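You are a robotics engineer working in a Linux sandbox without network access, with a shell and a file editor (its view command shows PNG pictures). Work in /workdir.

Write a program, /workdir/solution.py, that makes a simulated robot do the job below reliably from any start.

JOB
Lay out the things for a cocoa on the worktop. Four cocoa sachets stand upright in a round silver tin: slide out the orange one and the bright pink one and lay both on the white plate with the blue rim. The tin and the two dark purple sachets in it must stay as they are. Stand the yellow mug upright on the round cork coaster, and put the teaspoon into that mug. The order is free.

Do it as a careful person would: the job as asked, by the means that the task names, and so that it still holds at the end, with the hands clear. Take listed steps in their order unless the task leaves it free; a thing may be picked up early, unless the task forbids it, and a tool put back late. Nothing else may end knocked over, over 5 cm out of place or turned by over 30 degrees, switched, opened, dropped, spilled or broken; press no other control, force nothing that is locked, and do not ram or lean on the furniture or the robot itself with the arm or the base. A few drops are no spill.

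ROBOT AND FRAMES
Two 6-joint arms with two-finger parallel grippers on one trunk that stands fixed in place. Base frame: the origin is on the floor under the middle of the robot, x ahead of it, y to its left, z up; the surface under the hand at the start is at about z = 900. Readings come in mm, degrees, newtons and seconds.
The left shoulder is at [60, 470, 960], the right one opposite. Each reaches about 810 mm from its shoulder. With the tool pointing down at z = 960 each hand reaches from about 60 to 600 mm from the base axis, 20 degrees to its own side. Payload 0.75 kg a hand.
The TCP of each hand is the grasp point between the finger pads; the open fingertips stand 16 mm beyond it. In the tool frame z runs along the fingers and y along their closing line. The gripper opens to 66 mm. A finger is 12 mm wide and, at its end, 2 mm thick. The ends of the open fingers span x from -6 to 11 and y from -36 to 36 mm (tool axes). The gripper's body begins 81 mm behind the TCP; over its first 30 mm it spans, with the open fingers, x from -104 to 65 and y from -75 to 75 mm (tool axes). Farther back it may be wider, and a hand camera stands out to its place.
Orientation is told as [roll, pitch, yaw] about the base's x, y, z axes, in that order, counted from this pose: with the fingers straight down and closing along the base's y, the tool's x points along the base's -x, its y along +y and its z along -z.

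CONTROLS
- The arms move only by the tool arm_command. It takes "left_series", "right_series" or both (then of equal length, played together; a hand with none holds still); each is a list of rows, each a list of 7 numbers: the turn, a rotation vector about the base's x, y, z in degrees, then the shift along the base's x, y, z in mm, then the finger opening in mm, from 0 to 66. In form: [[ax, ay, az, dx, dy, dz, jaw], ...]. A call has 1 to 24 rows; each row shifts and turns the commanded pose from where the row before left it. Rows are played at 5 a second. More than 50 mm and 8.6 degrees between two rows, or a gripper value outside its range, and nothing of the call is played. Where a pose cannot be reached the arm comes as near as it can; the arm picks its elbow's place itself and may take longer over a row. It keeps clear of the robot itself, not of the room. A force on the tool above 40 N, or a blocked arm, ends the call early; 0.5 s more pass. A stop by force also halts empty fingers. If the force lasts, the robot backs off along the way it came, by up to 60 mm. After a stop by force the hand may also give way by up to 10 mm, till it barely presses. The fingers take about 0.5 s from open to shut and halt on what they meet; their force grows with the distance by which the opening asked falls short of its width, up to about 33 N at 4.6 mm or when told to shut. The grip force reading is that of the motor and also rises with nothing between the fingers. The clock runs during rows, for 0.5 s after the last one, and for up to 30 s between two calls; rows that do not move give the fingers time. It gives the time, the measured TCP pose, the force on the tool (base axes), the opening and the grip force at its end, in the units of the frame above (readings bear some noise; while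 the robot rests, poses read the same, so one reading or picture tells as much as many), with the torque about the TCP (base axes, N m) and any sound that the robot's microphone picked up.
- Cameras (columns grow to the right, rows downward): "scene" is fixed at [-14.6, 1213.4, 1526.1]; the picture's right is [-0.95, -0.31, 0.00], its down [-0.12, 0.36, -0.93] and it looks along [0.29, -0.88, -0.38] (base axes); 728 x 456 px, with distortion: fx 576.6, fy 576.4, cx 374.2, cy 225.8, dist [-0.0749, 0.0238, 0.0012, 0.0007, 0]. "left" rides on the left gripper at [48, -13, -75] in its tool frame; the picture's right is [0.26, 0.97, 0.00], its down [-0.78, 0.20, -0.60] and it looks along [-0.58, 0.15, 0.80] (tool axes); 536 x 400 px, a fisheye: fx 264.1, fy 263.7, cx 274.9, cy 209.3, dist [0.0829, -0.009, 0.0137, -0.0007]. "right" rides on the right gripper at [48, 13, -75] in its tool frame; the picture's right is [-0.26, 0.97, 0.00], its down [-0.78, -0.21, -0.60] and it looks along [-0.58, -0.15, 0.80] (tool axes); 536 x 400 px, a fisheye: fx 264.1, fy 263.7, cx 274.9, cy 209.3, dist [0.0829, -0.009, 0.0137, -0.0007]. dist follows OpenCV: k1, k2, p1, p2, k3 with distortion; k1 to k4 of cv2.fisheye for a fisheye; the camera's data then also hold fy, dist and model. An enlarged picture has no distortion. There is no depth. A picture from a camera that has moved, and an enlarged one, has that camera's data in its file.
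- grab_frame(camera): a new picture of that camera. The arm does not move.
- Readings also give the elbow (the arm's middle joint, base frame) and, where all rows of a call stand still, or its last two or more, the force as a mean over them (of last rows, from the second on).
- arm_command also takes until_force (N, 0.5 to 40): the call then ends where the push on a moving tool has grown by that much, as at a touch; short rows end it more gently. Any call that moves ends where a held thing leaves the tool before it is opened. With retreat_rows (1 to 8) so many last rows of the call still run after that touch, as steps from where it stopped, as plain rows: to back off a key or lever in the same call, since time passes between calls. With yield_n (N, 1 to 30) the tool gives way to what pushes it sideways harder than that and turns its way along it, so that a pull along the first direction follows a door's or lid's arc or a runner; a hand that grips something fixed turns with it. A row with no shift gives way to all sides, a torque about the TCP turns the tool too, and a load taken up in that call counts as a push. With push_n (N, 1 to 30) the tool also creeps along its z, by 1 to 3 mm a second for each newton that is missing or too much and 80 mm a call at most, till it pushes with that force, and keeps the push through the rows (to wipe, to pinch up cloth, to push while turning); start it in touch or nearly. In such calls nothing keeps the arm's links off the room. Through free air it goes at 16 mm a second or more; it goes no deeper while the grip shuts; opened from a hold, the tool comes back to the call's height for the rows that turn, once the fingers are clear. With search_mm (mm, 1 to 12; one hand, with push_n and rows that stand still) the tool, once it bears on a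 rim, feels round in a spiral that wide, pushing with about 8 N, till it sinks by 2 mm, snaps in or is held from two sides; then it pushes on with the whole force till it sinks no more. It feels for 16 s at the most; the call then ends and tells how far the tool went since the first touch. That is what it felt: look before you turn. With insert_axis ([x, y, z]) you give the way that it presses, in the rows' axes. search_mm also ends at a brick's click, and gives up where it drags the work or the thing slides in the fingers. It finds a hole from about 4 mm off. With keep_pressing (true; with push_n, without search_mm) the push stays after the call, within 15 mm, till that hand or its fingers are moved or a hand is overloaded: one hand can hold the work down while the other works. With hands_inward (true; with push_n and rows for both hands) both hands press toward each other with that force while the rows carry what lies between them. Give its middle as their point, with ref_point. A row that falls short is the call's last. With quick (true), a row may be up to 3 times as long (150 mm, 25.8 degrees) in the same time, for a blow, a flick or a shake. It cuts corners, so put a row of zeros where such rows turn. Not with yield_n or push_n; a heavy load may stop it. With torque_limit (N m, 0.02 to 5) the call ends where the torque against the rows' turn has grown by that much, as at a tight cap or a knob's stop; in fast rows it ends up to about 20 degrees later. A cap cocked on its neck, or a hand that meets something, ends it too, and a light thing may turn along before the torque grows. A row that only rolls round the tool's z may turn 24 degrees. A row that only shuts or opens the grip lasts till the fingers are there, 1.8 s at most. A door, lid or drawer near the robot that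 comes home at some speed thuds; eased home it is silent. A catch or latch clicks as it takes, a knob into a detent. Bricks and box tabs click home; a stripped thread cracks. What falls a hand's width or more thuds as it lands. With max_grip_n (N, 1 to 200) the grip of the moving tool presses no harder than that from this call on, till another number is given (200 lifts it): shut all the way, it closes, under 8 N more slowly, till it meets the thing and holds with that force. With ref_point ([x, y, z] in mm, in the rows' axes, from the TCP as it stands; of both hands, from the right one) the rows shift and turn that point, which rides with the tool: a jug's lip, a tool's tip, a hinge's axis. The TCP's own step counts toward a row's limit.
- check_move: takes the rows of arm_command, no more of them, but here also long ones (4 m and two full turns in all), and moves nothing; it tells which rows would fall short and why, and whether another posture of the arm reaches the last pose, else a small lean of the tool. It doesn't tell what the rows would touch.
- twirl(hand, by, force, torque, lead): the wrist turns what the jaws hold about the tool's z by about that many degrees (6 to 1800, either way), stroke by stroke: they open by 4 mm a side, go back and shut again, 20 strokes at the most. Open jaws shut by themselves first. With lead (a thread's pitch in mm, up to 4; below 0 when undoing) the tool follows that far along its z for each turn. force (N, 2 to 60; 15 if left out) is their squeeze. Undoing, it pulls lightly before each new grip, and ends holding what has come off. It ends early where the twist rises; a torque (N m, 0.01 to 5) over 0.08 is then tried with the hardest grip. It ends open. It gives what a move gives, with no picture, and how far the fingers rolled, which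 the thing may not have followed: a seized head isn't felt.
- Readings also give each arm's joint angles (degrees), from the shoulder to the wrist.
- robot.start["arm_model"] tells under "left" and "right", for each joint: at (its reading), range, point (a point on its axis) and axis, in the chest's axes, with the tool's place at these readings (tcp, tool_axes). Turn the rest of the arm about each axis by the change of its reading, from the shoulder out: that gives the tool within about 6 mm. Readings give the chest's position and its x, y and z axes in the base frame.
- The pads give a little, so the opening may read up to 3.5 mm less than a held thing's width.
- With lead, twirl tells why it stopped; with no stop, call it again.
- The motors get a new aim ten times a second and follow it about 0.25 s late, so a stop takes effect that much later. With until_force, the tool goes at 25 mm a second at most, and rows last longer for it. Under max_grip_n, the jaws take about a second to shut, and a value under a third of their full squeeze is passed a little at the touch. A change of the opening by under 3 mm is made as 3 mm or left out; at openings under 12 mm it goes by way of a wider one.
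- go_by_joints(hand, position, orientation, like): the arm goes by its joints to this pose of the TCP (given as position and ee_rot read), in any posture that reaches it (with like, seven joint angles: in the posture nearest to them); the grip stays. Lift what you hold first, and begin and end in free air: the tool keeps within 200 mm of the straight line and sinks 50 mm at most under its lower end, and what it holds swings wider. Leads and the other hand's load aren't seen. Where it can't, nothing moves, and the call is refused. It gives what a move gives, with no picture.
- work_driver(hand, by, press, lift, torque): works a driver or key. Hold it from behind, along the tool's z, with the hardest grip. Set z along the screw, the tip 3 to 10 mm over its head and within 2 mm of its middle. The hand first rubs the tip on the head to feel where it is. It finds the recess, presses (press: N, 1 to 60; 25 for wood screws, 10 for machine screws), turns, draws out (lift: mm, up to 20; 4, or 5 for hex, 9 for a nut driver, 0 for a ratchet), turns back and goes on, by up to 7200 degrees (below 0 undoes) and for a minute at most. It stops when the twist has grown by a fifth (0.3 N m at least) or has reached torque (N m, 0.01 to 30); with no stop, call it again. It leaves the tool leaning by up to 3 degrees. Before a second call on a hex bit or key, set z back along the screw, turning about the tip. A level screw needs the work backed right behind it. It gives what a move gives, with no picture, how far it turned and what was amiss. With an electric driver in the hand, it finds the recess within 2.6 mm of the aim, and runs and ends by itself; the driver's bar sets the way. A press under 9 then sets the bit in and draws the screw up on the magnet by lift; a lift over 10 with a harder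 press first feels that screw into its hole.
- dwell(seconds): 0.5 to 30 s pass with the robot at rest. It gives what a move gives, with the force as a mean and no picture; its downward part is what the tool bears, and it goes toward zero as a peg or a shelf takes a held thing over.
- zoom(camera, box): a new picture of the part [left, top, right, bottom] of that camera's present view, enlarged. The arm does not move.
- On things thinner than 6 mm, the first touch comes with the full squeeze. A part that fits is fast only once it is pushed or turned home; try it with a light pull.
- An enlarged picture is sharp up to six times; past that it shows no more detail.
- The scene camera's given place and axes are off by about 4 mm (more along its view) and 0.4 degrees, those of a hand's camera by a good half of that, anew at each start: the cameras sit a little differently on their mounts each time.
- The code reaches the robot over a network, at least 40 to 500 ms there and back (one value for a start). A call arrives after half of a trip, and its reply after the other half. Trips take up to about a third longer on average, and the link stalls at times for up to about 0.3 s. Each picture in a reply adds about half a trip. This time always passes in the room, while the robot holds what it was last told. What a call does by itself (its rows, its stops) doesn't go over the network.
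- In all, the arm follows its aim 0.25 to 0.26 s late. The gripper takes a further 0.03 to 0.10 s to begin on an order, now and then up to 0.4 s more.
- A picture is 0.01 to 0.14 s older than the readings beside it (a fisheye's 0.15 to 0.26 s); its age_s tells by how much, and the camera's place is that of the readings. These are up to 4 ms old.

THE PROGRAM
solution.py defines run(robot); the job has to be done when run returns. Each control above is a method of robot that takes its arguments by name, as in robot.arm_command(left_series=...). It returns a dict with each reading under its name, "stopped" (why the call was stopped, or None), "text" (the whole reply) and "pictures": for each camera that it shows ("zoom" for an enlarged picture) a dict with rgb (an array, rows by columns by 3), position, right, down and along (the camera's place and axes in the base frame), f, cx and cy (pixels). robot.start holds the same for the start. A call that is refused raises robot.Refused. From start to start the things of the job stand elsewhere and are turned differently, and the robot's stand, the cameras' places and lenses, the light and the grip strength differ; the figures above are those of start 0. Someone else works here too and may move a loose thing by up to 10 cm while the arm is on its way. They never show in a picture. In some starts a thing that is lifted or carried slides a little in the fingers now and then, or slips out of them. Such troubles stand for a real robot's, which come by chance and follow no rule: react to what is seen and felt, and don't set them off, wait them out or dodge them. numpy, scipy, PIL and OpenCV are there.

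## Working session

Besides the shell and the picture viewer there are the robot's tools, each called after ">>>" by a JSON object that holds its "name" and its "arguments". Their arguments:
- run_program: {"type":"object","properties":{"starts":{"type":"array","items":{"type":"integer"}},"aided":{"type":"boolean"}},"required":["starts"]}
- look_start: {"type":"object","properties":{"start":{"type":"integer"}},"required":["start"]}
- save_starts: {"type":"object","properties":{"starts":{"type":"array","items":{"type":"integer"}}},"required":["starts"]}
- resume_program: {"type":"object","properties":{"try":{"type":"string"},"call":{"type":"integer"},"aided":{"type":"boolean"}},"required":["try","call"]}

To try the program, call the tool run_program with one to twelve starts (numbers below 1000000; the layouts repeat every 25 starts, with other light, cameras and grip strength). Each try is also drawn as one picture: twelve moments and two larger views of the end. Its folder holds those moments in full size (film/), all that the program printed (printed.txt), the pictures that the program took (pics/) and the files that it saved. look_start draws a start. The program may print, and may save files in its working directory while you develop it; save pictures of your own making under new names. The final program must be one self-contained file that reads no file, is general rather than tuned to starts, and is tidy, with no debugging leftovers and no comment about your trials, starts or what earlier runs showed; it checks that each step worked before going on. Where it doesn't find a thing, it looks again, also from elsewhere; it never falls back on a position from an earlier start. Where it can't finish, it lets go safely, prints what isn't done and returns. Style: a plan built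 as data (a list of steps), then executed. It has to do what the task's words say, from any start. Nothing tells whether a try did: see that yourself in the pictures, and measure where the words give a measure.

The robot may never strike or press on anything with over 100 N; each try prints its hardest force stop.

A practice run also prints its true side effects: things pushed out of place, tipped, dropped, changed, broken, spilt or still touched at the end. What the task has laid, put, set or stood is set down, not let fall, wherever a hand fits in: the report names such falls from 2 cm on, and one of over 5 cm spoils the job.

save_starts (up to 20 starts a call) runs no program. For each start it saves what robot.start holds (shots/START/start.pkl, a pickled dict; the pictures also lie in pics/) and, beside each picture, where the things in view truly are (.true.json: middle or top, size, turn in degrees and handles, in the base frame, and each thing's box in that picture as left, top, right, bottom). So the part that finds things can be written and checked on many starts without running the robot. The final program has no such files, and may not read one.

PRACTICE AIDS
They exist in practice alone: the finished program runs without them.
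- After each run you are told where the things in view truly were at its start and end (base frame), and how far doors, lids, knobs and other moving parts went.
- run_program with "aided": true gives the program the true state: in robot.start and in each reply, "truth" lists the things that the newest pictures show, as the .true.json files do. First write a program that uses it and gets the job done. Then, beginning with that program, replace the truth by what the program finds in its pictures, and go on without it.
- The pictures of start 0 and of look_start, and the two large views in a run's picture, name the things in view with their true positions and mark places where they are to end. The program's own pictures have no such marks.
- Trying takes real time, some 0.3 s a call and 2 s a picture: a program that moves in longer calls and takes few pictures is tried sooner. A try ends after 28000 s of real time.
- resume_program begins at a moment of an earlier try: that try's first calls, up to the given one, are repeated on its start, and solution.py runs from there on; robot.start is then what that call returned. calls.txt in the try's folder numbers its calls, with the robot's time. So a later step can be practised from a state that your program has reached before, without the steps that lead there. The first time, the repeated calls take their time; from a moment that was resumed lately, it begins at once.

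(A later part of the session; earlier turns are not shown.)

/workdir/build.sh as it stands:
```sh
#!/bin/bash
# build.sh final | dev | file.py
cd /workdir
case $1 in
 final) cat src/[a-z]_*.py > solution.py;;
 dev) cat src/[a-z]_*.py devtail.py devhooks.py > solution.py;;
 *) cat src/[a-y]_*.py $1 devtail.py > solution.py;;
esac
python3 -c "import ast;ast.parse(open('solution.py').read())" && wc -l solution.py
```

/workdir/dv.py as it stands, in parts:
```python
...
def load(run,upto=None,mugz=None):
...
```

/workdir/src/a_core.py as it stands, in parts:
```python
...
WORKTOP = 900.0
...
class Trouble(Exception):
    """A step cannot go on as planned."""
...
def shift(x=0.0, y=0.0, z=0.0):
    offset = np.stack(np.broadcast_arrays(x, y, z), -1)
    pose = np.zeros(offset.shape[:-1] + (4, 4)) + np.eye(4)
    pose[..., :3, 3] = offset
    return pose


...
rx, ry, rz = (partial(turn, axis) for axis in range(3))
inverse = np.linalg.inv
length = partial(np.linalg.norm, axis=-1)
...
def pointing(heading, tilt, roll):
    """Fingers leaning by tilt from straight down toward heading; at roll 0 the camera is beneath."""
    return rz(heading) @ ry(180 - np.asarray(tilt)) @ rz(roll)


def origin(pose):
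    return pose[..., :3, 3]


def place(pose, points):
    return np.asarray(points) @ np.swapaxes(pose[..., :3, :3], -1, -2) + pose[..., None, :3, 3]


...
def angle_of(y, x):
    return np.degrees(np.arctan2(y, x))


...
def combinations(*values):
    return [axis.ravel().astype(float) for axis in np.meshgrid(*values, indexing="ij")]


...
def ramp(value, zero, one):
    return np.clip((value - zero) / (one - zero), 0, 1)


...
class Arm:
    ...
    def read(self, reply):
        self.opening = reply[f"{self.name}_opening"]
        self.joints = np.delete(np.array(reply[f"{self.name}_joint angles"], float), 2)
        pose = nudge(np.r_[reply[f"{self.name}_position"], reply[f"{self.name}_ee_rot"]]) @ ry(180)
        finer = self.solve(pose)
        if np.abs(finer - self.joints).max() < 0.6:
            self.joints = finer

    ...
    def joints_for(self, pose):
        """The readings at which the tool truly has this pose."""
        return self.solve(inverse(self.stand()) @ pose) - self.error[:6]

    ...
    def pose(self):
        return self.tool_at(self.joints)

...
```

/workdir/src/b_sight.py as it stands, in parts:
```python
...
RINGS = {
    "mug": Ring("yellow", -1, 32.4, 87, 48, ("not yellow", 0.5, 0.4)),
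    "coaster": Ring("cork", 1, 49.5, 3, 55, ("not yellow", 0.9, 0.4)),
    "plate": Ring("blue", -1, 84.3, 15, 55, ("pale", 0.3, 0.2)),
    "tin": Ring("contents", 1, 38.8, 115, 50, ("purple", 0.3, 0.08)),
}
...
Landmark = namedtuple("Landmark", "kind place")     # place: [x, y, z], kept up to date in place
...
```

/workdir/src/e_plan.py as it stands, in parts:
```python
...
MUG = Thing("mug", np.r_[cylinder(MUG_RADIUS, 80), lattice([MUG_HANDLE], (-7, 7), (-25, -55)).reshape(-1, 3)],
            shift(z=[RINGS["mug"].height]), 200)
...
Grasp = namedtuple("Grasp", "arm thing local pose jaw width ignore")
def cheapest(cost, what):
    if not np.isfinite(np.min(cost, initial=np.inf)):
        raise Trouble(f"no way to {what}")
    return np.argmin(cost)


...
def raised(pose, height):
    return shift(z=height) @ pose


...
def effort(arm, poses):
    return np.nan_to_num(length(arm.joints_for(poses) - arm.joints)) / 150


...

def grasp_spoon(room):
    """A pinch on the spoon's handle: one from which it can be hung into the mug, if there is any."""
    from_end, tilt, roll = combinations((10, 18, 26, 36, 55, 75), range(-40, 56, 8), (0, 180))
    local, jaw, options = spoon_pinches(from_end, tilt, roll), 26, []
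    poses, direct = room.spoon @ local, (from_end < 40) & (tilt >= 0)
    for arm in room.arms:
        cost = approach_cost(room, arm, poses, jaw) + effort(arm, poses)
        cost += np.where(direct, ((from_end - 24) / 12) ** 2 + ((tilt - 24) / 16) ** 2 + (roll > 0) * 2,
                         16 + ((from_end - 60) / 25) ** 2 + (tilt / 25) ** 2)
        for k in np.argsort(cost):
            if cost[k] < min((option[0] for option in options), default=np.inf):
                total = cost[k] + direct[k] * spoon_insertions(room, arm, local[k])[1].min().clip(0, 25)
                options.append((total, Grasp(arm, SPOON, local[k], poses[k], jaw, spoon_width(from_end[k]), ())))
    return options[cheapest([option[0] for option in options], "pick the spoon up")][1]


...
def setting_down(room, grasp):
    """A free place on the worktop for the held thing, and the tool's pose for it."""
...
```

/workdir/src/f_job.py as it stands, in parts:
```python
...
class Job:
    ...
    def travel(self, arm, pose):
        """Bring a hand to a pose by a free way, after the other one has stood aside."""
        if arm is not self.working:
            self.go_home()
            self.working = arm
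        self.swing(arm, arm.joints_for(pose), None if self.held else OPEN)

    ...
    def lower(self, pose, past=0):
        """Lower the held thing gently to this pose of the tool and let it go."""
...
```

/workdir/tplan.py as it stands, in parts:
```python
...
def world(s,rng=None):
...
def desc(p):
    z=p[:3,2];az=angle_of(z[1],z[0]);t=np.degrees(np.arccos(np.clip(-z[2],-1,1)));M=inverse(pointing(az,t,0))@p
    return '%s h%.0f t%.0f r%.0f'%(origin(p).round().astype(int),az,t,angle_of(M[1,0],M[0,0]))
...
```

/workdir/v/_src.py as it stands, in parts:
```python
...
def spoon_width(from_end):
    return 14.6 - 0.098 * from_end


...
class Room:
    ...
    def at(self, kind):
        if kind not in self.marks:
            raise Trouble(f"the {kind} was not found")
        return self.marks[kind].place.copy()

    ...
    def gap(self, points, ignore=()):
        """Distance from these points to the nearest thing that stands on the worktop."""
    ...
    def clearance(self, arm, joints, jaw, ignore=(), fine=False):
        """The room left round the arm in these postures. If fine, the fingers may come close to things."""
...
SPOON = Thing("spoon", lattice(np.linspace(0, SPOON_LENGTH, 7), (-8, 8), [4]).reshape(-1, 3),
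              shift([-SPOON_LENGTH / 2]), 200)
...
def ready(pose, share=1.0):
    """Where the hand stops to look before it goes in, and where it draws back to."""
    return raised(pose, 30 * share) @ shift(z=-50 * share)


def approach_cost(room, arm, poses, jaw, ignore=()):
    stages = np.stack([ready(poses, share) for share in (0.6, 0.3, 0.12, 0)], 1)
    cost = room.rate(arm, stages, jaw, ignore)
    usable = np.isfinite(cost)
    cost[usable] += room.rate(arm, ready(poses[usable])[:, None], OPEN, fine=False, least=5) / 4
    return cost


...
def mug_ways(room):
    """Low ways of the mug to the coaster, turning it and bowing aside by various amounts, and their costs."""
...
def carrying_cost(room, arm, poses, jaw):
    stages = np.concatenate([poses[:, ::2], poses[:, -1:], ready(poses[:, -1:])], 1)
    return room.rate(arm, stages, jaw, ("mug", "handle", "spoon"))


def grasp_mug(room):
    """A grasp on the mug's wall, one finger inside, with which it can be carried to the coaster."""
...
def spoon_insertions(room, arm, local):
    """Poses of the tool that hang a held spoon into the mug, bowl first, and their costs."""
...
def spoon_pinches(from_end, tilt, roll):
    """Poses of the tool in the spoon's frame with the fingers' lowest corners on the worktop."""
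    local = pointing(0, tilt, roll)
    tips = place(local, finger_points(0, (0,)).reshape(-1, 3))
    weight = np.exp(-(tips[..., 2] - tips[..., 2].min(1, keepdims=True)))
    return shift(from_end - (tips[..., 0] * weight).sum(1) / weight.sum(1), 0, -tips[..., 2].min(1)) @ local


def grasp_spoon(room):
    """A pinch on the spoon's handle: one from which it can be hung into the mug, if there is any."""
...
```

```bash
            if found is not None:
                return found
        raise Trouble(f"the {what} was not found")

    def find_round(self, kind):
        places = [self.room.at(kind)] if kind in self.room.marks else []
        self.search(lambda sight: sight.seen.get(kind), kind, places)

    def survey(self):
        room = self.room
        for arm in room.arms:
            sight = Sight(arm, self.robot.start["pictures"][arm.name])
            find_mount(arm, [sight])
            sight.camera = arm.camera_at(sight.joints)
            room.take_in(sight)
        for arm in (self.right, self.left):
            for station in SURVEY[arm.name]:
                self.travel(arm, shift(*station[:3]) @ pointing(*station[3:]))
                self.look()
            find_mount(arm, [sight for sight in room.sights if sight.arm is arm])
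        room.map_clutter()
        spoons = [found for sight in room.sights if (found := find_spoon(sight, room))]
        room.spoon = max(spoons, key=lambda found: found[1], default=[None])[0]
        for kind in RINGS:
            if kind not in room.marks:
                self.find_round(kind)

    # -- taking hold and letting go

    def approach(self, plan, see, has_left):
        """Bring the open fingers close to a thing, looking again at each stage. Gives the grasp."""
        grasp = plan()
        for _ in range(3):
            self.travel(grasp.arm, ready(grasp.pose))
            see(self.look())
            grasp = plan()
            if max(map(length, difference(grasp.arm.pose, ready(grasp.pose)))) < 25:
                break
        else:
            self.travel(grasp.arm, ready(grasp.pose))
        self.room.touched()
        grasp.arm.grip(grasp.jaw)
        self.glide(ready(grasp.pose, 0.3), step=14)
        grasp.arm.settle(ready(grasp.pose, 0.3), 2.0)
        if has_left(self.picture()):
            raise Trouble(f"the {grasp.thing.name} has been moved")
        return grasp

    def close(self, grasp):
        grasp.arm.grip(0, max_grip_n=grasp.thing.force)
        self.hold(grasp)
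        self.check_hold()

    def hold(self, grasp):
        self.held = grasp
        grasp.arm.load = place(inverse(grasp.local), grasp.thing.points)

    def holds(self):
        return self.held is not None and self.held.width / 3 < self.working.opening < self.held.width + 6

    def check_hold(self):
        if not self.holds():
            raise Trouble(f"the {self.held.thing.name} is not in the hand")

    def let_go(self, jaw):
        """Open the fingers and draw them back."""
        arm, self.held = self.working, None
        arm.load = NOTHING
        self.room.touched()
        arm.grip(jaw)
        self.glide(ready(arm.pose, 0.4), ready(arm.pose), step=14, learn=False)

    def lower(self, pose, past=0):
        """Lower the held thing gently to this pose of the tool and let it go."""
        self.check_hold()
        self.glide(raised(pose, 12), step=12)
        self.working.settle(raised(pose, 12), 2.0)
        self.glide(raised(pose, -past), step=5, learn=False)
        self.check_hold()
        self.let_go(self.held.jaw)

    def recover(self):
        """After trouble: set down what the hand still holds, and draw the hand back."""
        arm, room, grasp = self.working, self.room, self.held
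        if self.holds():
            place_, pose = setting_down(room, grasp)
            self.travel(arm, raised(pose, 30))
            if grasp.thing is SPOON:
                room.spoon = place_
            self.lower(pose, past=2)
        elif arm.jaw < OPEN:
            self.let_go(min(max(arm.jaw, arm.opening + 10 * (arm.jaw == 0)), OPEN))

    # -- sachets

    def see_tin_contents(self):
        room, standing = self.room, {}
        sights = room.showing("tin")
        if not sights:
            raise Trouble("the tin was not seen")
        for name in ("pink", "orange", "purple", "purple too"):
            pose = find_standing(name, room.at("tin"), sights, [standing[key] for key in standing if key == "purple"])
            if pose is not None:
                standing[name] = pose
        room.sachets = {name: pose for name, pose in room.sachets.items() if not is_standing(pose)} | standing

    def take_sachet(self, name):
        room = self.room
        if name not in room.sachets or is_standing(room.sachets[name]):
            if not room.showing("tin"):
                self.find_round("tin")
            self.see_tin_contents()
        if name in room.sachets and is_standing(room.sachets[name]):
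            self.take_standing(name)
        else:
            self.take_lying(name)

    def take_standing(self, name):
        room, arm = self.room, self.left

        def see(sight):
            self.see_tin_contents()
            if name not in room.sachets:
                raise Trouble(f"the {name} sachet is not in the tin")

        grasp = self.approach(partial(grasp_standing, room, arm, name), see,
                              lambda sight: sachet_has_left(sight, name, room.sachets[name]))
        self.glide(grasp.pose, step=6)
        arm.settle(grasp.pose)
        sachet = room.sachets.pop(name)
        self.close(grasp._replace(local=inverse(sachet) @ arm.pose))
        start = arm.pose
        self.glide(drawn_out(sachet, 0.25) @ start, step=8)
        self.check_hold()
        self.glide(drawn_out(sachet) @ start, step=12)

    def take_lying(self, name):
        room = self.room
        places = [origin(room.sachets.pop(name))] if name in room.sachets else []
        room.sachets[name] = self.search(lambda sight: find_lying(name, sight, room), f"{name} sachet", places)

        def see(sight):
            pose = find_lying(name, sight, room)
            if pose is not None:
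                room.sachets[name] = pose

        grasp = self.approach(partial(grasp_lying, room, name), see,
                              lambda sight: sachet_has_left(sight, name, room.sachets[name]))
        self.glide(raised(grasp.pose, 4), step=6)
        grasp.arm.settle(raised(grasp.pose, 4))
        self.glide(raised(grasp.pose, -2), step=3, learn=False)
        del room.sachets[name]
        self.close(grasp)
        self.glide(raised(grasp.pose, 45), step=10)

    def lay_sachet(self, name):
        room = self.room
        for _ in range(3):
            self.check_hold()
            pose = sachet_laying(room, self.held, name)
            self.travel(self.working, raised(pose, 45))
            if not ring_has_left(self.picture(), RINGS["plate"], room.at("plate"), 9):
                room.sachets[name] = pose @ inverse(self.held.local)
                return self.lower(pose)
            self.find_round("plate")
        raise Trouble("the plate does not stay put")

    def sachet_on_plate(self, name):
        room = self.room
        if name not in room.sachets or is_standing(room.sachets[name]):
            return False
        for sight in self.views_of(room.at("plate"), 230):
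            pose = find_lying(name, sight, room)
            if pose is not None and "plate" in sight.seen:
                room.sachets[name] = pose
                return length((place(pose, sachet_points(name)) - room.at("plate"))[:, :2]).max() < PLATE_RADIUS + 6
        return False

    # -- mug

    def take_mug(self):
        room = self.room
        self.find_round("mug")

        def see(sight):
            if "mug" not in sight.seen and ring_has_left(sight, RINGS["mug"], room.at("mug"), 5):
                raise Trouble("the mug has been moved")

        grasp = self.approach(partial(grasp_mug, room), see,
                              lambda sight: ring_has_left(sight, RINGS["mug"], room.at("mug"), 5))
        self.glide(grasp.pose, step=8)
        grasp.arm.settle(grasp.pose, 2.0)
        self.close(grasp)

    def see_mug_in_hand(self):
        grasp, mug = self.held, self.working.pose @ inverse(self.held.local)
        found = find_ring(self.picture(), RINGS["mug"]._replace(height=mug[2, 3] - WORKTOP, slant=70))
        self.check_hold()
        if found is not None and length(found[0] - origin(mug)) < 16:
            self.hold(grasp._replace(local=inverse(shift(*found[0] - origin(mug)) @ mug) @ self.working.pose))

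    def stand_mug(self):
        arm, (ways, cost) = self.working, mug_ways(self.room)
        way = ways[cheapest(cost + carrying_cost(self.room, arm, ways @ self.held.local, self.held.jaw), "carry the mug")]
        self.glide(way[0] @ self.held.local, step=8)
        arm.settle(way[0] @ self.held.local, 3.0)
        self.check_hold()
        self.glide(*way[1:-1] @ self.held.local, step=20)
        self.see_mug_in_hand()
        self.lower(way[-1] @ self.held.local, past=4)

    def mug_on_coaster(self):
        room = self.room
        for sight in self.views_of(room.at("coaster") + [0, 0, 50], 220, slant=24):
            if "mug" in sight.seen and "coaster" in sight.seen:
                return length((room.at("mug") - room.at("coaster"))[:2]) < 11
        return False

    # -- spoon

    def see_spoon(self, sight):
        found = find_spoon(sight, self.room)
        return found[0] if found is not None and found[1] > 0.28 else None

    def take_spoon(self):
        room = self.room
        places = [] if room.spoon is None else [origin(room.spoon @ shift(SPOON_LENGTH / 2))]
        room.spoon = self.search(self.see_spoon, "spoon", places)

        def see(sight):
            pose = self.see_spoon(sight)
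            room.spoon = fit_spoon(room.spoon, sight, (3, 3, 0, 0, 0, 2)) if pose is None else pose

        grasp = self.approach(partial(grasp_spoon, room), see, lambda sight: False)
        self.glide(raised(grasp.pose, 5), step=6)
        grasp.arm.settle(raised(grasp.pose, 5))
        self.glide(raised(grasp.pose, -4), step=3, learn=False)
        self.close(grasp)
        self.glide(raised(grasp.pose, 15), raised(grasp.pose, 35), step=10)
        self.picture()

    def put_spoon(self):
        room, arm = self.room, self.working
        self.check_hold()
        poses, cost = spoon_insertions(room, arm, self.held.local)
        pose = poses[cheapest(cost + effort(arm, poses), "put the spoon into the mug")]
        self.travel(arm, raised(pose, 108))
        arm.settle(raised(pose, 108), 2.0)
        self.picture()
        self.lower(pose)
        room.spoon = None

    def spoon_in_mug(self):
        self.look_at(self.room.at("mug"), 200)
        return self.room.spoon is None
EOF
cat >> src/c_find.py <<'EOF'


def sachet_has_left(sight, name, pose):
    """Whether the picture shows something else where the sachet's top part should be."""
    extent = 16 if is_standing(pose) else sachet_length(name)
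    cue, visible = sight.sample(place(pose, lattice((-6, 0, 6), [0], np.linspace(-3, 3 - extent, 8)).reshape(-1, 3)),
                                name, "open")
    return visible.sum() > 8 and ((cue > 0.2) * visible).sum() < 0.6 * visible.sum()
EOF
sed -i 's/^PLATE_PROFILE = /PLATE_RADIUS = 93.0\nPLATE_PROFILE = /' src/a_core.py
cat > src/z_run.py <<'EOF'


# Each step: what it is to bring about, how the thing is taken and put, and how the result is checked.
Step = namedtuple("Step", "goal take put done arguments")
PLAN = [
    Step("the pink sachet on the plate", Job.take_sachet, Job.lay_sachet, Job.sachet_on_plate, ("pink",)),
    Step("the orange sachet on the plate", Job.take_sachet, Job.lay_sachet, Job.sachet_on_plate, ("orange",)),
    Step("the mug on the coaster", Job.take_mug, Job.stand_mug, Job.mug_on_coaster, ()),
    Step("the spoon in the mug", Job.take_spoon, Job.put_spoon, Job.spoon_in_mug, ()),
]
ATTEMPTS = 5


def safely(job, action, *arguments):
    """What the action gives, or None if it ran into trouble, which is then told."""
    try:
        return action(job, *arguments)
    except (Trouble, job.robot.Refused) as trouble:
        print(f"Trouble: {trouble}.")


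def attempt(job, step):
    step.take(job, *step.arguments)
    step.put(job, *step.arguments)


def carry_out(job, step):
    for _ in range(ATTEMPTS):
        safely(job, attempt, step)
        safely(job, Job.recover)
        if safely(job, step.done, *step.arguments):
            return True
    return False


def run(robot):
    job = Job(robot)
    safely(job, Job.survey)
    for step in PLAN:
        print(step.goal, carry_out(job, step))
    safely(job, Job.go_home)
EOF
python3 - <<'EOF'
def sub(f,a,b):
    s=open(f).read();assert s.count(a)==1,(f,a,s.count(a));open(f,'w').write(s.replace(a,b))
sub('/workdir/src/f_job.py','''        elif arm.jaw < OPEN:
            self.let_go(min(max(arm.jaw, arm.opening + 10 * (arm.jaw == 0)), OPEN))''','''        elif self.close_in:
            self.let_go(arm.jaw or min(arm.opening + 10, OPEN))''')
sub('/workdir/src/f_job.py','''        self.room.touched()
        grasp.arm.grip(grasp.jaw)
''','''        self.room.touched()
        self.close_in = True
        grasp.arm.grip(grasp.jaw)
''')
sub('/workdir/src/f_job.py','''        self.glide(ready(arm.pose, 0.4), ready(arm.pose), step=14, learn=False)
''','''        self.close_in = False
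        self.glide(ready(arm.pose, 0.4), ready(arm.pose), step=14, learn=False)
''')
sub('/workdir/src/f_job.py','''        self.held = None                # the grasp on the thing in its hand
''','''        self.held = None                # the grasp on the thing in its hand
        self.close_in = False           # whether its fingers are at a thing
''')
s=open('/workdir/tplan.py').read()
s=s.replace("th=layout(s);T=ringtruth(th);","th=layout(s);T=ringtruth(th)\n    if 'tin' not in T: T['tin']=np.array([420,y0_of(th)])\n    ")
s=s.replace("for a in room.arms: w=WAITING[a.name];a.joints=a.solve(shift(*w[:3])@pointing(*w[3:]))","for a in room.arms: a.joints=a.home")
s=s.replace("def world(",'''def y0_of(th):
    for n,d in (('air fryer timer',188),('air fryer basket',200),('mini oven timer',452),('toaster lever',-160),('air fryer',200),('toaster browning dial',-190),('mini oven door',656)):
        if n in th: return th[n][0]['centre'][1]-d
def world(''')
s=s[:s.index("if __name__")]+'''if __name__=='__main__':
  for s in map(int,sys.argv[2:]) if sys.argv[2:] else range(25):
    try: job,room=world(s)
    except KeyError as e: print(s,'missing',e);continue
    L=job.left;t0=time.time();o=[]
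    try:
      if 's' in sys.argv[1]:
        for n in ('pink','orange'):
            g=grasp_standing(room,L,n);p=g.pose;del room.sachets[n];q=L.joints;L.joints=L.joints_for(raised(p,129));lay=sachet_laying(room,g,n);room.sachets[n]=S=lay@inverse(g.local)
            L.load=place(inverse(g.local),sachet_points(n));L.jaw=L.opening=g.width;room.route(L,L.joints_for(raised(lay,45)));L.load=L.load[:0];L.joints=q
            o+=[desc(p)[14:],'w%d'%g.width,'->',desc(lay)[13:],'e%.0f p%.0f r%.0f|'%(np.degrees(np.arcsin(abs(S[2,0]))),np.degrees(np.arcsin(S[2,2])),length(origin(S@shift(z=-70))[:2]-room.at('plate')[:2]))]
      if 'm' in sys.argv[1]:
        g=grasp_mug(room);W,c=mug_ways(room);c=c+carrying_cost(room,g.arm,W@g.local,30);w=W[c.argmin()];o+=[g.arm.name[0],desc(g.pose)[16:],'c%.0f'%c.min()]
        room.marks['mug']=Landmark('mug',np.r_[room.at('coaster')[:2],992.]);room.handle=angle_of(w[-1][1,0],w[-1][0,0])
        for n in ('pink','orange'): room.sachets.pop(n,0)
        for k in range(3):
            g=grasp_spoon(room);P,cc=spoon_insertions(room,g.arm,g.local);o+=['|',g.arm.name[0],'at%.0f'%((14.6-g.width)/.098),desc(g.pose)[13:],'c%.0f'%approach_cost(room,g.arm,g.pose[None],26)[0]]
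            if np.isfinite(cc.min()): o+=['->',desc(P[cc.argmin()])[16:],'c%.0f'%cc.min()];break
            g.arm.joints=g.arm.joints_for(g.pose);room.spoon,p=setting_down(room,g);o+=['down',origin(room.spoon@shift(67))[:2],'%.0f'%angle_of(room.spoon[1,0],room.spoon[0,0])]
    except Trouble as e: o.append(str(e))
    print(s,*o,'%.0fs'%(time.time()-t0),flush=True)
'''
open('/workdir/tplan.py','w').write(s)
EOF
nproc; (python3 tplan.py s > v/ps.txt 2>&1 &) ; timeout 550 python3 tplan.py m; cat v/ps.txt
```

```text
2
0 r  h114 t5 r90 c0 | r at26  h98 t8 r-0 c1 ->  h-0 t82 r180 c0 0s
1 r  h127 t11 r-153 c0 | r at26  h66 t24 r0 c0 ->  h-0 t66 r180 c0 0s
2 r  h112 t11 r-153 c0 | l at26  h74 t24 r-0 c0 ->  h-15 t66 r-180 c0 0s
3 r  h-146 t5 r-90 c0 | l at26  h-85 t24 r-0 c0 ->  h-45 t66 r-180 c0 0s
4 r  h-36 t11 r-153 c2 | r at18  h78 t40 r0 c1 ->  h-0 t50 r-180 c0 0s
5 r  h154 t11 r-153 c0 | l at26  h-87 t16 r0 c0 ->  h-15 t74 r-180 c0 0s
6 r  h65 t11 r27 c0 | l at75  h-0 t24 r-0 c0 down [307. -75.] 90 | r at26 18] h90 t24 r-0 c0 ->  h-15 t66 r-180 c0 0s
7 r  h-39 t21 r166 c0 | l at26  h-93 t24 r0 c0 ->  h-45 t66 r-180 c0 0s
8 r  h-174 t5 r-90 c0 | l at26  h20 t24 r-0 c0 ->  h-45 t66 r-180 c0 0s
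9 r  h68 t11 r27 c0 | l at75  h-116 t0 r0 c0 down [307. 170.] -90 | l at26  h-90 t24 r0 c0 ->  h-30 t66 r180 c0 0s
10 r  h16 t11 r27 c1 | l at26  h-68 t16 r-0 c0 ->  h-15 t74 r-180 c0 0s
11 r  h-178 t5 r-90 c0 | r at18  h74 t32 r-0 c4 ->  h-30 t58 r-180 c0 0s
12 r  h136 t11 r-153 c0 | l at36  h-139 t0 r0 c3 ->  h-15 t74 r-180 c3 0s
13 r  h-81 t11 r153 c0 | l at18  h-84 t24 r-0 c0 ->  h-15 t82 r180 c4 1s
14 r  h50 t5 r90 c0 | l at18  h7 t32 r-0 c0 ->  h-45 t58 r-180 c0 0s
15 r  h7 t30 r-170 c0 | r at26  h91 t16 r0 c3 ->  h-0 t74 r-180 c0 0s
16 r  h86 t11 r-153 c0 | l at75  h-90 t24 r180 c0 down [307. 100.] 90 | l at75  h-90 t16 r180 c0 down [307. 100.] 90 | l at75  h-90 t16 r180 c0 down [307. 100.] 90 1s
17 r  h28 t21 r14 c5 | r at26  h90 t24 r-0 c0 ->  h15 t66 r-180 c0 0s
18 r  h-172 t5 r-90 c0 | l at26  h174 t0 r0 c2 ->  h-45 t82 r180 c1 0s
19 r  h-28 t11 r27 c1 | l at26  h-5 t24 r0 c0 ->  h-30 t66 r180 c0 0s
20 r  h112 t11 r-153 c0 | r at26  h85 t24 r0 c0 ->  h-15 t66 r-180 c0 0s
21 r  h-64 t21 r-14 c0 | l at75  h-71 t32 r180 c0 down [342. 240.] 90 | l at26  h90 t16 r0 c0 ->  h-15 t74 r-180 c0 0s
22 r  h25 t11 r27 c0 | l at26  h-92 t32 r0 c1 ->  h-30 t58 r-180 c0 0s
23 r  h103 t21 r-166 c0 | l at26  h-1 t32 r0 c0 ->  h-15 t58 r-180 c0 0s
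24 r  h75 t11 r27 c0 | l at18  h-3 t16 r-0 c0 ->  h-0 t82 r180 c1 0s
0 9] h-67 t55 r180 w24 ->  h75 t35 r0 e0 p0 r21| 3] h-67 t55 r180 w10 ->  h36 t41 r-50 e60 p5 r21| 2s
1 9] h-67 t55 r180 w24 ->  h75 t35 r0 e0 p0 r21| 1] h23 t65 r180 w24 ->  h-105 t25 r0 e0 p0 r21| 2s
2 9] h-67 t55 r180 w24 ->  h90 t35 r0 e0 p0 r21| 1] h23 t65 r180 w24 ->  h-90 t25 r0 e0 p0 r21| 2s
3 9] h-67 t55 r180 w24 ->  h75 t35 r0 e0 p0 r21| 1] h23 t65 r180 w24 ->  h-105 t25 r0 e0 p0 r21| 2s
```

```bash
cd /workdir && sleep 45; cat v/ps.txt | cut -c1-130; python3 - <<'EOF'
from tplan import *
for s in (16,21):
    job,room=world(s);print({k:room.at(k) for k in room.marks},room.handle,origin(room.spoon),origin(room.spoon@shift(134)))
    g=grasp_mug(room);W,c=mug_ways(room);c=c+carrying_cost(room,g.arm,W@g.local,30);w=W[c.argmin()]
    room.marks['mug']=Landmark('mug',np.r_[room.at('coaster')[:2],992.]);room.handle=angle_of(w[-1][1,0],w[-1][0,0]);print(room.handle)
    for arm in room.arms:
      for fe in (10,26):
        print(arm.name,fe,[ '%.0f'%spoon_insertions(room,arm,spoon_pinches([fe],[t],[r])[0])[1].min() for r in (0,180) for t in (0,8,16,24,32,40,48)])
EOF
```

```text
0 9] h-67 t55 r180 w24 ->  h75 t35 r0 e0 p0 r21| 3] h-67 t55 r180 w10 ->  h36 t41 r-50 e60 p5 r21| 2s
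1 9] h-67 t55 r180 w24 ->  h75 t35 r0 e0 p0 r21| 1] h23 t65 r180 w24 ->  h-105 t25 r0 e0 p0 r21| 2s
2 9] h-67 t55 r180 w24 ->  h90 t35 r0 e0 p0 r21| 1] h23 t65 r180 w24 ->  h-90 t25 r0 e0 p0 r21| 2s
3 9] h-67 t55 r180 w24 ->  h75 t35 r0 e0 p0 r21| 1] h23 t65 r180 w24 ->  h-105 t25 r0 e0 p0 r21| 2s
4 9] h-67 t55 r180 w24 ->  h75 t35 r0 e0 p0 r21| 1] h23 t65 r180 w24 ->  h-105 t25 r0 e0 p0 r21| 2s
5 9] h-67 t55 r180 w24 ->  h90 t35 r0 e0 p0 r21| 1] h23 t65 r180 w24 ->  h-90 t25 r0 e0 p0 r21| 2s
6 9] h-67 t55 r180 w24 ->  h90 t35 r0 e0 p0 r21| 1] h23 t65 r180 w24 ->  h-90 t25 r0 e0 p0 r21| 2s
7 9] h-67 t55 r180 w24 ->  h90 t35 r0 e0 p0 r21| 1] h23 t65 r180 w24 ->  h-90 t25 r0 e0 p0 r21| 2s
8 9] h-67 t55 r180 w24 ->  h60 t35 r0 e0 p0 r21| 1] h23 t65 r180 w24 ->  h45 t25 r0 e0 p0 r42| 2s
9 9] h-67 t55 r180 w24 ->  h90 t35 r0 e0 p0 r21| 1] h23 t65 r180 w24 ->  h-90 t25 r0 e0 p0 r21| 2s
10 9] h-67 t55 r180 w24 ->  h75 t35 r0 e0 p0 r21| 1] h23 t65 r180 w24 ->  h-105 t25 r0 e0 p0 r21| 2s
11 9] h-67 t55 r180 w24 ->  h75 t35 r0 e0 p0 r21| 3] h-67 t55 r180 w10 ->  h36 t41 r-50 e60 p5 r21| 2s
12 9] h-67 t55 r180 w24 ->  h75 t35 r0 e0 p0 r21| 1] h23 t65 r180 w24 ->  h-90 t20 r0 e0 p5 r32| 2s
13 9] h-67 t55 r180 w24 ->  h75 t35 r0 e0 p0 r21| 3] h-67 t55 r180 w10 ->  h36 t41 r-50 e60 p5 r21| 2s
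14 9] h-67 t55 r180 w24 ->  h75 t35 r0 e0 p0 r21| 3] h23 t55 r180 w24 ->  h75 t35 r0 e0 p0 r21| 2s
15 9] h-67 t55 r180 w24 ->  h90 t35 r0 e0 p0 r21| 1] h23 t65 r180 w24 ->  h-90 t25 r0 e0 p0 r21| 2s
16 9] h-67 t55 r180 w24 ->  h75 t35 r0 e0 p0 r21| 1] h23 t65 r180 w24 ->  h-105 t25 r0 e0 p0 r21| 2s
17 9] h-67 t55 r180 w24 ->  h75 t35 r0 e0 p0 r21| 1] h23 t65 r180 w24 ->  h-105 t25 r0 e0 p0 r21| 2s
18 9] h-67 t55 r180 w24 ->  h75 t35 r0 e0 p0 r21| 1] h23 t65 r180 w24 ->  h-105 t25 r0 e0 p0 r21| 2s
19 9] h-67 t55 r180 w24 ->  h90 t35 r0 e0 p0 r21| 1] h23 t65 r180 w24 ->  h-90 t25 r0 e0 p0 r21| 2s
20 9] h-67 t55 r180 w24 ->  h75 t35 r0 e0 p0 r21| 1] h23 t65 r180 w24 ->  h-105 t25 r0 e0 p0 r21| 2s
21 9] h-67 t55 r180 w24 ->  h75 t35 r0 e0 p0 r21| 1] h23 t65 r180 w24 ->  h-105 t25 r0 e0 p0 r21| 2s
22 9] h-67 t55 r180 w24 ->  h75 t35 r0 e0 p0 r21| 1] h23 t65 r180 w24 ->  h-105 t25 r0 e0 p0 r21| 2s
23 9] h-67 t55 r180 w24 ->  h75 t35 r0 e0 p0 r21| 3] h23 t55 r180 w24 ->  h60 t30 r0 e0 p5 r32| 2s
24 9] h-67 t55 r180 w24 ->  h75 t35 r0 e0 p0 r21| 1] h23 t65 r180 w24 ->  h-105 t25 r0 e0 p0 r21| 2s
{'mug': array([ 462., -248.,  987.]), 'coaster': array([358., -94., 903.]), 'plate': array([369., 313., 915.]), 'tin': array([ 420.,   50., 1015.])} 90.0 [307.   6. 900.] [307. 140. 900.]
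110.0
left 10 ['0', '0', '0', '0', '0', '0', '1', '0', '0', '0', '0', '0', '0', '1']
left 26 ['1', '0', '0', '0', '0', '0', '0', '0', '0', '0', '0', '0', '0', '0']
right 10 ['0', '0', '0', '0', '0', '0', '0', '0', '0', '0', '0', '0', '0', '0']
right 26 ['1', '0', '0', '0', '0', '0', '0', '0', '0', '0', '0', '0', '0', '0']
{'mug': array([ 450.7, -261.8,  987. ]), 'coaster': array([ 420., -110.,  903.]), 'plate': array([367., 419., 915.]), 'tin': array([ 420.,   50., 1015.])} 159.0 [331.8 -22.3 900. ] [288.2 104.3 900. ]
179.0
left 10 ['0', '0', '0', '0', '1', '1', '2', '2', '1', '0', '0', '1', '1', '3']
left 26 ['1', '0', '0', '0', '0', '1', '3', '2', '1', '0', '0', '1', '1', '2']
right 10 ['0', '0', '0', '0', '0', '0', '0', '0', '0', '0', '0', '0', '0', '0']
right 26 ['1', '0', '0', '0', '0', '0', '0', '0', '0', '0', '0', '0', '0', '0']
```

```bash
cd /workdir && python3 - <<'EOF'
from tplan import *
job,room=world(16)
room.marks['mug']=Landmark('mug',np.r_[room.at('coaster')[:2],992.]);room.handle=110
for n in ('pink','orange'): room.sachets.pop(n,0)
pinch=spoon_pinches([26],[24],[0])[0]
for y in (73,100,135,170):
    P=shift(307,y,900)@rz(90)@shift(-67)
    print(y,[approach_cost(room,a,(P@pinch)[None],26) for a in room.arms],[a.joints_for(P@pinch) for a in room.arms])
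    a=room.arms[1];print([room.clearance(a,a.joints_for(ready(P@pinch,s)),26,(),True).round() for s in (0,.3,.6,1)], room.gap(place(P,SPOON.points)).min(),length((place(P,SPOON.points)-room.at('plate'))[:,:2]).min())
room.spoon=shift(307,100,900)@rz(90)@shift(-67)
g=grasp_spoon(room);print(g.arm.name,desc(g.pose))
EOF
```

```text
73 [array([inf]), array([inf])] [array([ 64.6,  52.8,  36.1, -10.9, 112.7, 152.3]), array([ 59.6,  30.1,  77.3,  15. ,  52.6, -37.5])]
[np.float64(-2.0), np.float64(3.0), np.float64(6.0), np.float64(37.0)] 36.43318679964665 181.23189564753773
100 [array([inf]), array([inf])] [array([ 63.3,  44.4,  51.9, -10.9, 105.2, 152.5]), array([ 61.1,  34.9,  69. ,  13.8,  55.6, -34.6])]
[np.float64(-4.0), np.float64(-2.0), np.float64(2.0), np.float64(27.0)] 59.82018717735946 155.66630977832037
135 [array([inf]), array([inf])] [array([ 61.6,  36.6,  65.9, -11.3,  98.7, 152. ]), array([ 62.9,  42.2,  55.9,  12.2,  60.8, -31.1])]
[np.float64(-2.0), np.float64(-1.0), np.float64(1.0), np.float64(12.0)] 66.53168542738823 123.4382436686459
170 [array([inf]), array([inf])] [array([ 59.7,  30.2,  77. , -11.9,  93.7, 151.1]), array([ 64.5,  52.4,  36.9,  10.8,  69.2, -27.4])]
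[np.float64(2.0), np.float64(-0.0), np.float64(2.0), np.float64(11.0)] 77.61802582937702 93.23089616645332
left [307 109 916] h-90 t8 r180
```

```bash
cd /workdir && python3 - <<'EOF'
s=open('src/e_plan.py').read()
i=s.index('def grasp_spoon(')
s=s[:i]+'''def free_places(room, thing, ignore=()):
    """Poses in which a thing can rest on the bare worktop, and how awkward it would be to go on from each."""
    x, y, heading = combinations(np.arange(room.front + 28, room.back - 50, 22), range(-320, 440, 30), range(0, 360, 15))
    places = ((shift(x, y, WORKTOP) @ rz(heading))[heading % (15 if thing is SPOON else 45) == 0, None]
              @ thing.rests).reshape(-1, 4, 4)
    points = place(places, thing.points)
    gaps = [room.gap(points, ignore), points[..., 0] - room.front]
    gaps += [length((points - room.at(kind))[..., :2]) - RINGS[kind].radius - 10
             for kind in ("plate", "coaster") if kind in room.marks]
    places = places[np.min(gaps, (0, 2)) > 15]
    if thing is not SPOON:
        return places, np.abs(places[:, 1, 3] - (-100 if thing is MUG else 150)) / 20
    pinch = spoon_pinches([26], [24], [0])[0]
    cost = np.min([approach_cost(room, arm, places @ pinch, 26) + spoon_insertions(room, arm, pinch)[1].min()
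                   for arm in room.arms], 0).clip(0, 30) + 2 * ramp(places[:, 0, 3] - room.front, 45, 15)
    best = np.argsort(cost)[:250]
    return places[best], cost[best]


def setting_down_cost(room, grasp, places):
    poses = places @ grasp.local
    way = length(grasp.arm.joints_for(poses) - grasp.arm.joints_for(grasp.pose))
    return approach_cost(room, grasp.arm, poses, grasp.jaw, grasp.ignore) + np.nan_to_num(way) / 60


def grasp_spoon(room):
    """A pinch on the spoon's handle from which it can be hung into the mug, or else be laid more handily."""
    from_end, tilt, roll = combinations((10, 18, 26, 36, 55, 75), range(-40, 56, 8), (0, 180))
    local, jaw = spoon_pinches(from_end, tilt, roll), 26
    poses = room.spoon @ local
    pick_cost = np.array([approach_cost(room, arm, poses, jaw) + effort(arm, poses) for arm in room.arms])

    def best(cost, further_cost):
        least, chosen = np.inf, None
        for hand, k in np.transpose(np.unravel_index(np.argsort(cost, None)[:50], cost.shape)):
            if cost[hand, k] < least:
                grasp = Grasp(room.arms[hand], SPOON, local[k], poses[k], jaw, spoon_width(from_end[k]), ())
                total = cost[hand, k] + np.min(further_cost(grasp), initial=np.inf)
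                least, chosen = (total, grasp) if total < least else (least, chosen)
        return chosen

    liking = ((from_end - 24) / 12) ** 2 + ((tilt - 24) / 16) ** 2 + 2 * (roll > 0)
    grasp = best(pick_cost + np.where((from_end < 40) & (tilt >= 0), liking, np.inf),
                 lambda grasp: spoon_insertions(room, grasp.arm, grasp.local)[1])
    if grasp is None:
        places, awkward = free_places(room, SPOON)
        grasp = best(pick_cost + ((from_end - 55) / 25) ** 2 + (tilt / 25) ** 2,
                     lambda grasp: awkward + setting_down_cost(room, grasp, places))
    if grasp is None:
        raise Trouble("no way to pick the spoon up")
    return grasp
'''
open('src/e_plan.py','w').write(s)
def sub(f,a,b):
    s=open(f).read();assert s.count(a)==1,(f,a,s.count(a));open(f,'w').write(s.replace(a,b))
sub('src/f_job.py','''            place_, pose = setting_down(room, grasp)
            self.travel(arm, raised(pose, 30))
            if grasp.thing is SPOON:
                room.spoon = place_
            self.lower(pose, past=2)
''','''            places, awkward = free_places(room, grasp.thing, grasp.ignore)
            cost = awkward + setting_down_cost(room, grasp._replace(pose=arm.pose), places)
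            spot = places[cheapest(cost, f"set the {grasp.thing.name} down")]
            self.travel(arm, raised(spot @ grasp.local, 30))
            if grasp.thing is SPOON:
                room.spoon = spot
            self.lower(spot @ grasp.local, past=2)
''')
sub('tplan.py',"room.spoon,p=setting_down(room,g);","pl,aw=free_places(room,SPOON);room.spoon=pl[cheapest(aw+setting_down_cost(room,g,pl),'x')];")
EOF
python3 tplan.py m 6 9 12 13 16 18 21
```

```text
6 r  h65 t11 r27 c0 | l at75  h-0 t16 r-0 c1 down [312. 160.] -90 | l at26  h-90 t24 r0 c0 ->  h-15 t66 r-180 c0 1s
9 r  h68 t11 r27 c0 | l at55  h64 t8 r180 c1 down [312. 190.] -90 | l at26  h-90 t24 r0 c0 ->  h-30 t66 r180 c0 1s
12 r  h136 t11 r-153 c0 | l at36  h-139 t0 r0 c3 ->  h-15 t74 r-180 c3 0s
13 r  h-81 t11 r153 c0 | l at18  h-84 t24 r-0 c0 ->  h-15 t82 r180 c4 1s
16 r  h86 t11 r-153 c0 | l at75  h-90 t24 r180 c0 down [312. 130.] -105 | l at26  h-105 t24 r-0 c0 ->  h-30 t66 r180 c0 1s
18 r  h-172 t5 r-90 c0 | l at26  h174 t0 r0 c2 ->  h-45 t82 r180 c1 0s
21 r  h-64 t21 r-14 c0 | l at75  h-71 t40 r0 c1 down [ 312. -110.] 90 | r at26 18] h90 t24 r-0 c0 ->  h-15 t66 r-180 c0 1s
```

```bash
cd /workdir && cat > devhooks.py <<'EOF'


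def _desc(p):
    z=p[:3,2];az=angle_of(z[1],z[0]);t=np.degrees(np.arccos(np.clip(-z[2],-1,1)));M=inverse(pointing(az,t,0))@p
    return '%s h%.0f t%.0f r%.0f'%(origin(p).round().astype(int),az,t,angle_of(M[1,0],M[0,0]))
_F=open('dev.txt','w')
def dbg(*a): print('#%d'%(len(ROB.log)-1),*a,file=_F,flush=True)
def _hook(cls,name,after):
    f=getattr(cls,name)
    def g(self,*a,**k):
        try: r=f(self,*a,**k)
        except Trouble as e: dbg(name,'TROUBLE',e);raise
        after(self,r,*a,**k);return r
    setattr(cls,name,g)
_hook(Arm,'glide',lambda s,r,*g,**k: dbg(' glide',s.name[0],_desc(g[-1]),'err',origin(s.pose)-origin(g[-1]),'o',s.opening,'STOP' if r else ''))
_hook(Arm,'grip',lambda s,r,j,**k: dbg(' grip',s.name[0],j,'->',s.opening,'N',ROB.log[-1][2][s.name+'_gripper_force']))
_hook(Job,'travel',lambda s,r,a,p,**k: dbg('travel',a.name[0],_desc(p),'err',origin(a.pose)-origin(p),'o',a.opening))
_hook(Job,'look',lambda s,r: dbg('look',{k:v.place.round().astype(int).tolist() for k,v in r.seen.items()},s.room.handle))
_hook(Job,'picture',lambda s,r: setattr(ROB,'snaps',getattr(ROB,'__dict__').get('snaps',[])+[dict(call=len(ROB.log)-1,arm=r.arm.name,camera=r.camera,pose=r.arm.pose,mount=r.arm.mount.copy(),joints=r.joints,opening=r.opening,held=s.held and (s.held.thing.name,s.held.local),spoon=s.room.spoon,sachets=dict(s.room.sachets),marks={k:v.place.copy() for k,v in s.room.marks.items()},handle=s.room.handle,close_in=s.close_in)]) or _pickle.dump(ROB.snaps,open('snaps.pkl','wb')))
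_hook(Job,'hold',lambda s,r,g: dbg('HOLD',g.thing.name,'w%.1f'%g.width,origin(g.arm.pose@inverse(g.local))))
for _n in ('recover','check_hold'): _hook(Job,_n,lambda s,r: None)
EOF
cat > an.py <<'EOF'
"an.py run: in-hand drift and outside moves, from the aided truth"
import sys,pickle,numpy as np,glob
from scipy.spatial.transform import Rotation as R
np.set_printoptions(precision=0,suppress=True,linewidth=200)
def key(t):
    if t['name']=='cocoa sachet': return 'sachet%d'%t['size'][2]
    return t['name']
def things(r,home):
    for t in r.get('truth') or []:
        if t['name'] in('cocoa sachet','mug','teaspoon','side plate','cork coaster','sachet tin'): yield t
for run in sys.argv[1:]:
  for d in sorted(glob.glob('/workdir/runs/'+run)):
    log=pickle.load(open(d+'/log.pkl','rb'));print(d.split('/')[-1]);last={};rel={};R0=None;seen=set()
    for i,(n,k,r) in enumerate(log):
        if 'left_position' in r: R0=r
        for t in things(r,None):
            c=np.array(t['centre']);nm=key(t)
            if nm.startswith('sachet1') and c[0]>424 and c[0]<446 and t['tilt']<2 and abs(c[2]-972)<4: continue
            hold=[h for h in('left','right') if R0[h+'_opening']<26 and R0[h+'_gripper_force']>4 and np.linalg.norm(c-R0[h+'_position'])<85]
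            if hold and 'left_position' in r:
                h=hold[0];M=R.from_euler('xyz',R0[h+'_ee_rot'],degrees=True).as_matrix()@np.diag([-1,1,-1]);l=(c-R0[h+'_position'])@M
                if nm in rel and np.linalg.norm(l-rel[nm])>3.5: print('  #%d %s in hand'%(i,nm),rel[nm],'->',l,'tilt',t['tilt'],'at',c,'open',R0[h+'_opening'])
                rel[nm]=l
            elif not hold:
                if nm in last and np.linalg.norm(c-last[nm])>3.5: print('  #%d %s free'%(i,nm),last[nm],'->',c,'tilt',t['tilt'],'yaw',t['yaw'],'(released)' if nm in rel else '')
                rel.pop(nm,0)
            last[nm]=c
EOF
./build.sh dev && python3 an.py 007*
```

```text
1631 solution.py
007_start11
  #33 sachet141 in hand [-45.  -0.  40.] -> [-47.  12.  52.] tilt 88 at [342. 262. 967.] open 21.2
  #36 side plate in hand [-35.  -5.  71.] -> [-42.  -5.  61.] tilt 0 at [359. 259. 910.] open 21.2
  #52 sachet135 in hand [-46.  -0.  35.] -> [-55.  15.  49.] tilt 83 at [376. 252. 975.] open 8.3
  #56 sachet135 free [378. 251. 930.] -> [379. 248. 923.] tilt 90 yaw -30.0 (released)
  #74 mug free [ 330. -279.  948.] -> [ 335. -277.  944.] tilt 0 yaw 13.0 (released)
  #81 teaspoon free [336.  52. 904.] -> [338.  -6. 904.] tilt 0 yaw 73.0 
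007_start2
  #31 side plate in hand [-38. -17.  63.] -> [-43. -17.  56.] tilt 0 at [351. 391. 910.] open 21.2
  #32 sachet141 free [331. 384. 918.] -> [335. 385. 916.] tilt 88 yaw 179.0 (released)
  #55 sachet135 in hand [-42.   0.  46.] -> [-36.   3.  51.] tilt 85 at [ 343.  413. 1026.] open 7.9
  #59 side plate in hand [-38. -43.  53.] -> [-44. -36.  47.] tilt 0 at [351. 391. 910.] open 7.9
  #59 sachet141 in hand [-29. -42.  37.] -> [-35. -34.  32.] tilt 87 at [335. 385. 916.] open 7.9
  #60 sachet135 free [343. 423. 933.] -> [342. 422. 929.] tilt 84 yaw 105.0 (released)
  #61 sachet135 free [342. 422. 929.] -> [347. 426. 923.] tilt 83 yaw 73.0 
  #79 mug free [ 383. -181.  948.] -> [ 386. -181.  944.] tilt 0 yaw 2.0 (released)
  #97 teaspoon in hand [-29.   2.  32.] -> [-28.  -1.  27.] tilt 90 at [ 369. -182. 1092.] open 12.0
  #103 teaspoon free [ 371. -182.  981.] -> [ 376. -186.  960.] tilt 56 yaw 165.0 (released)
```

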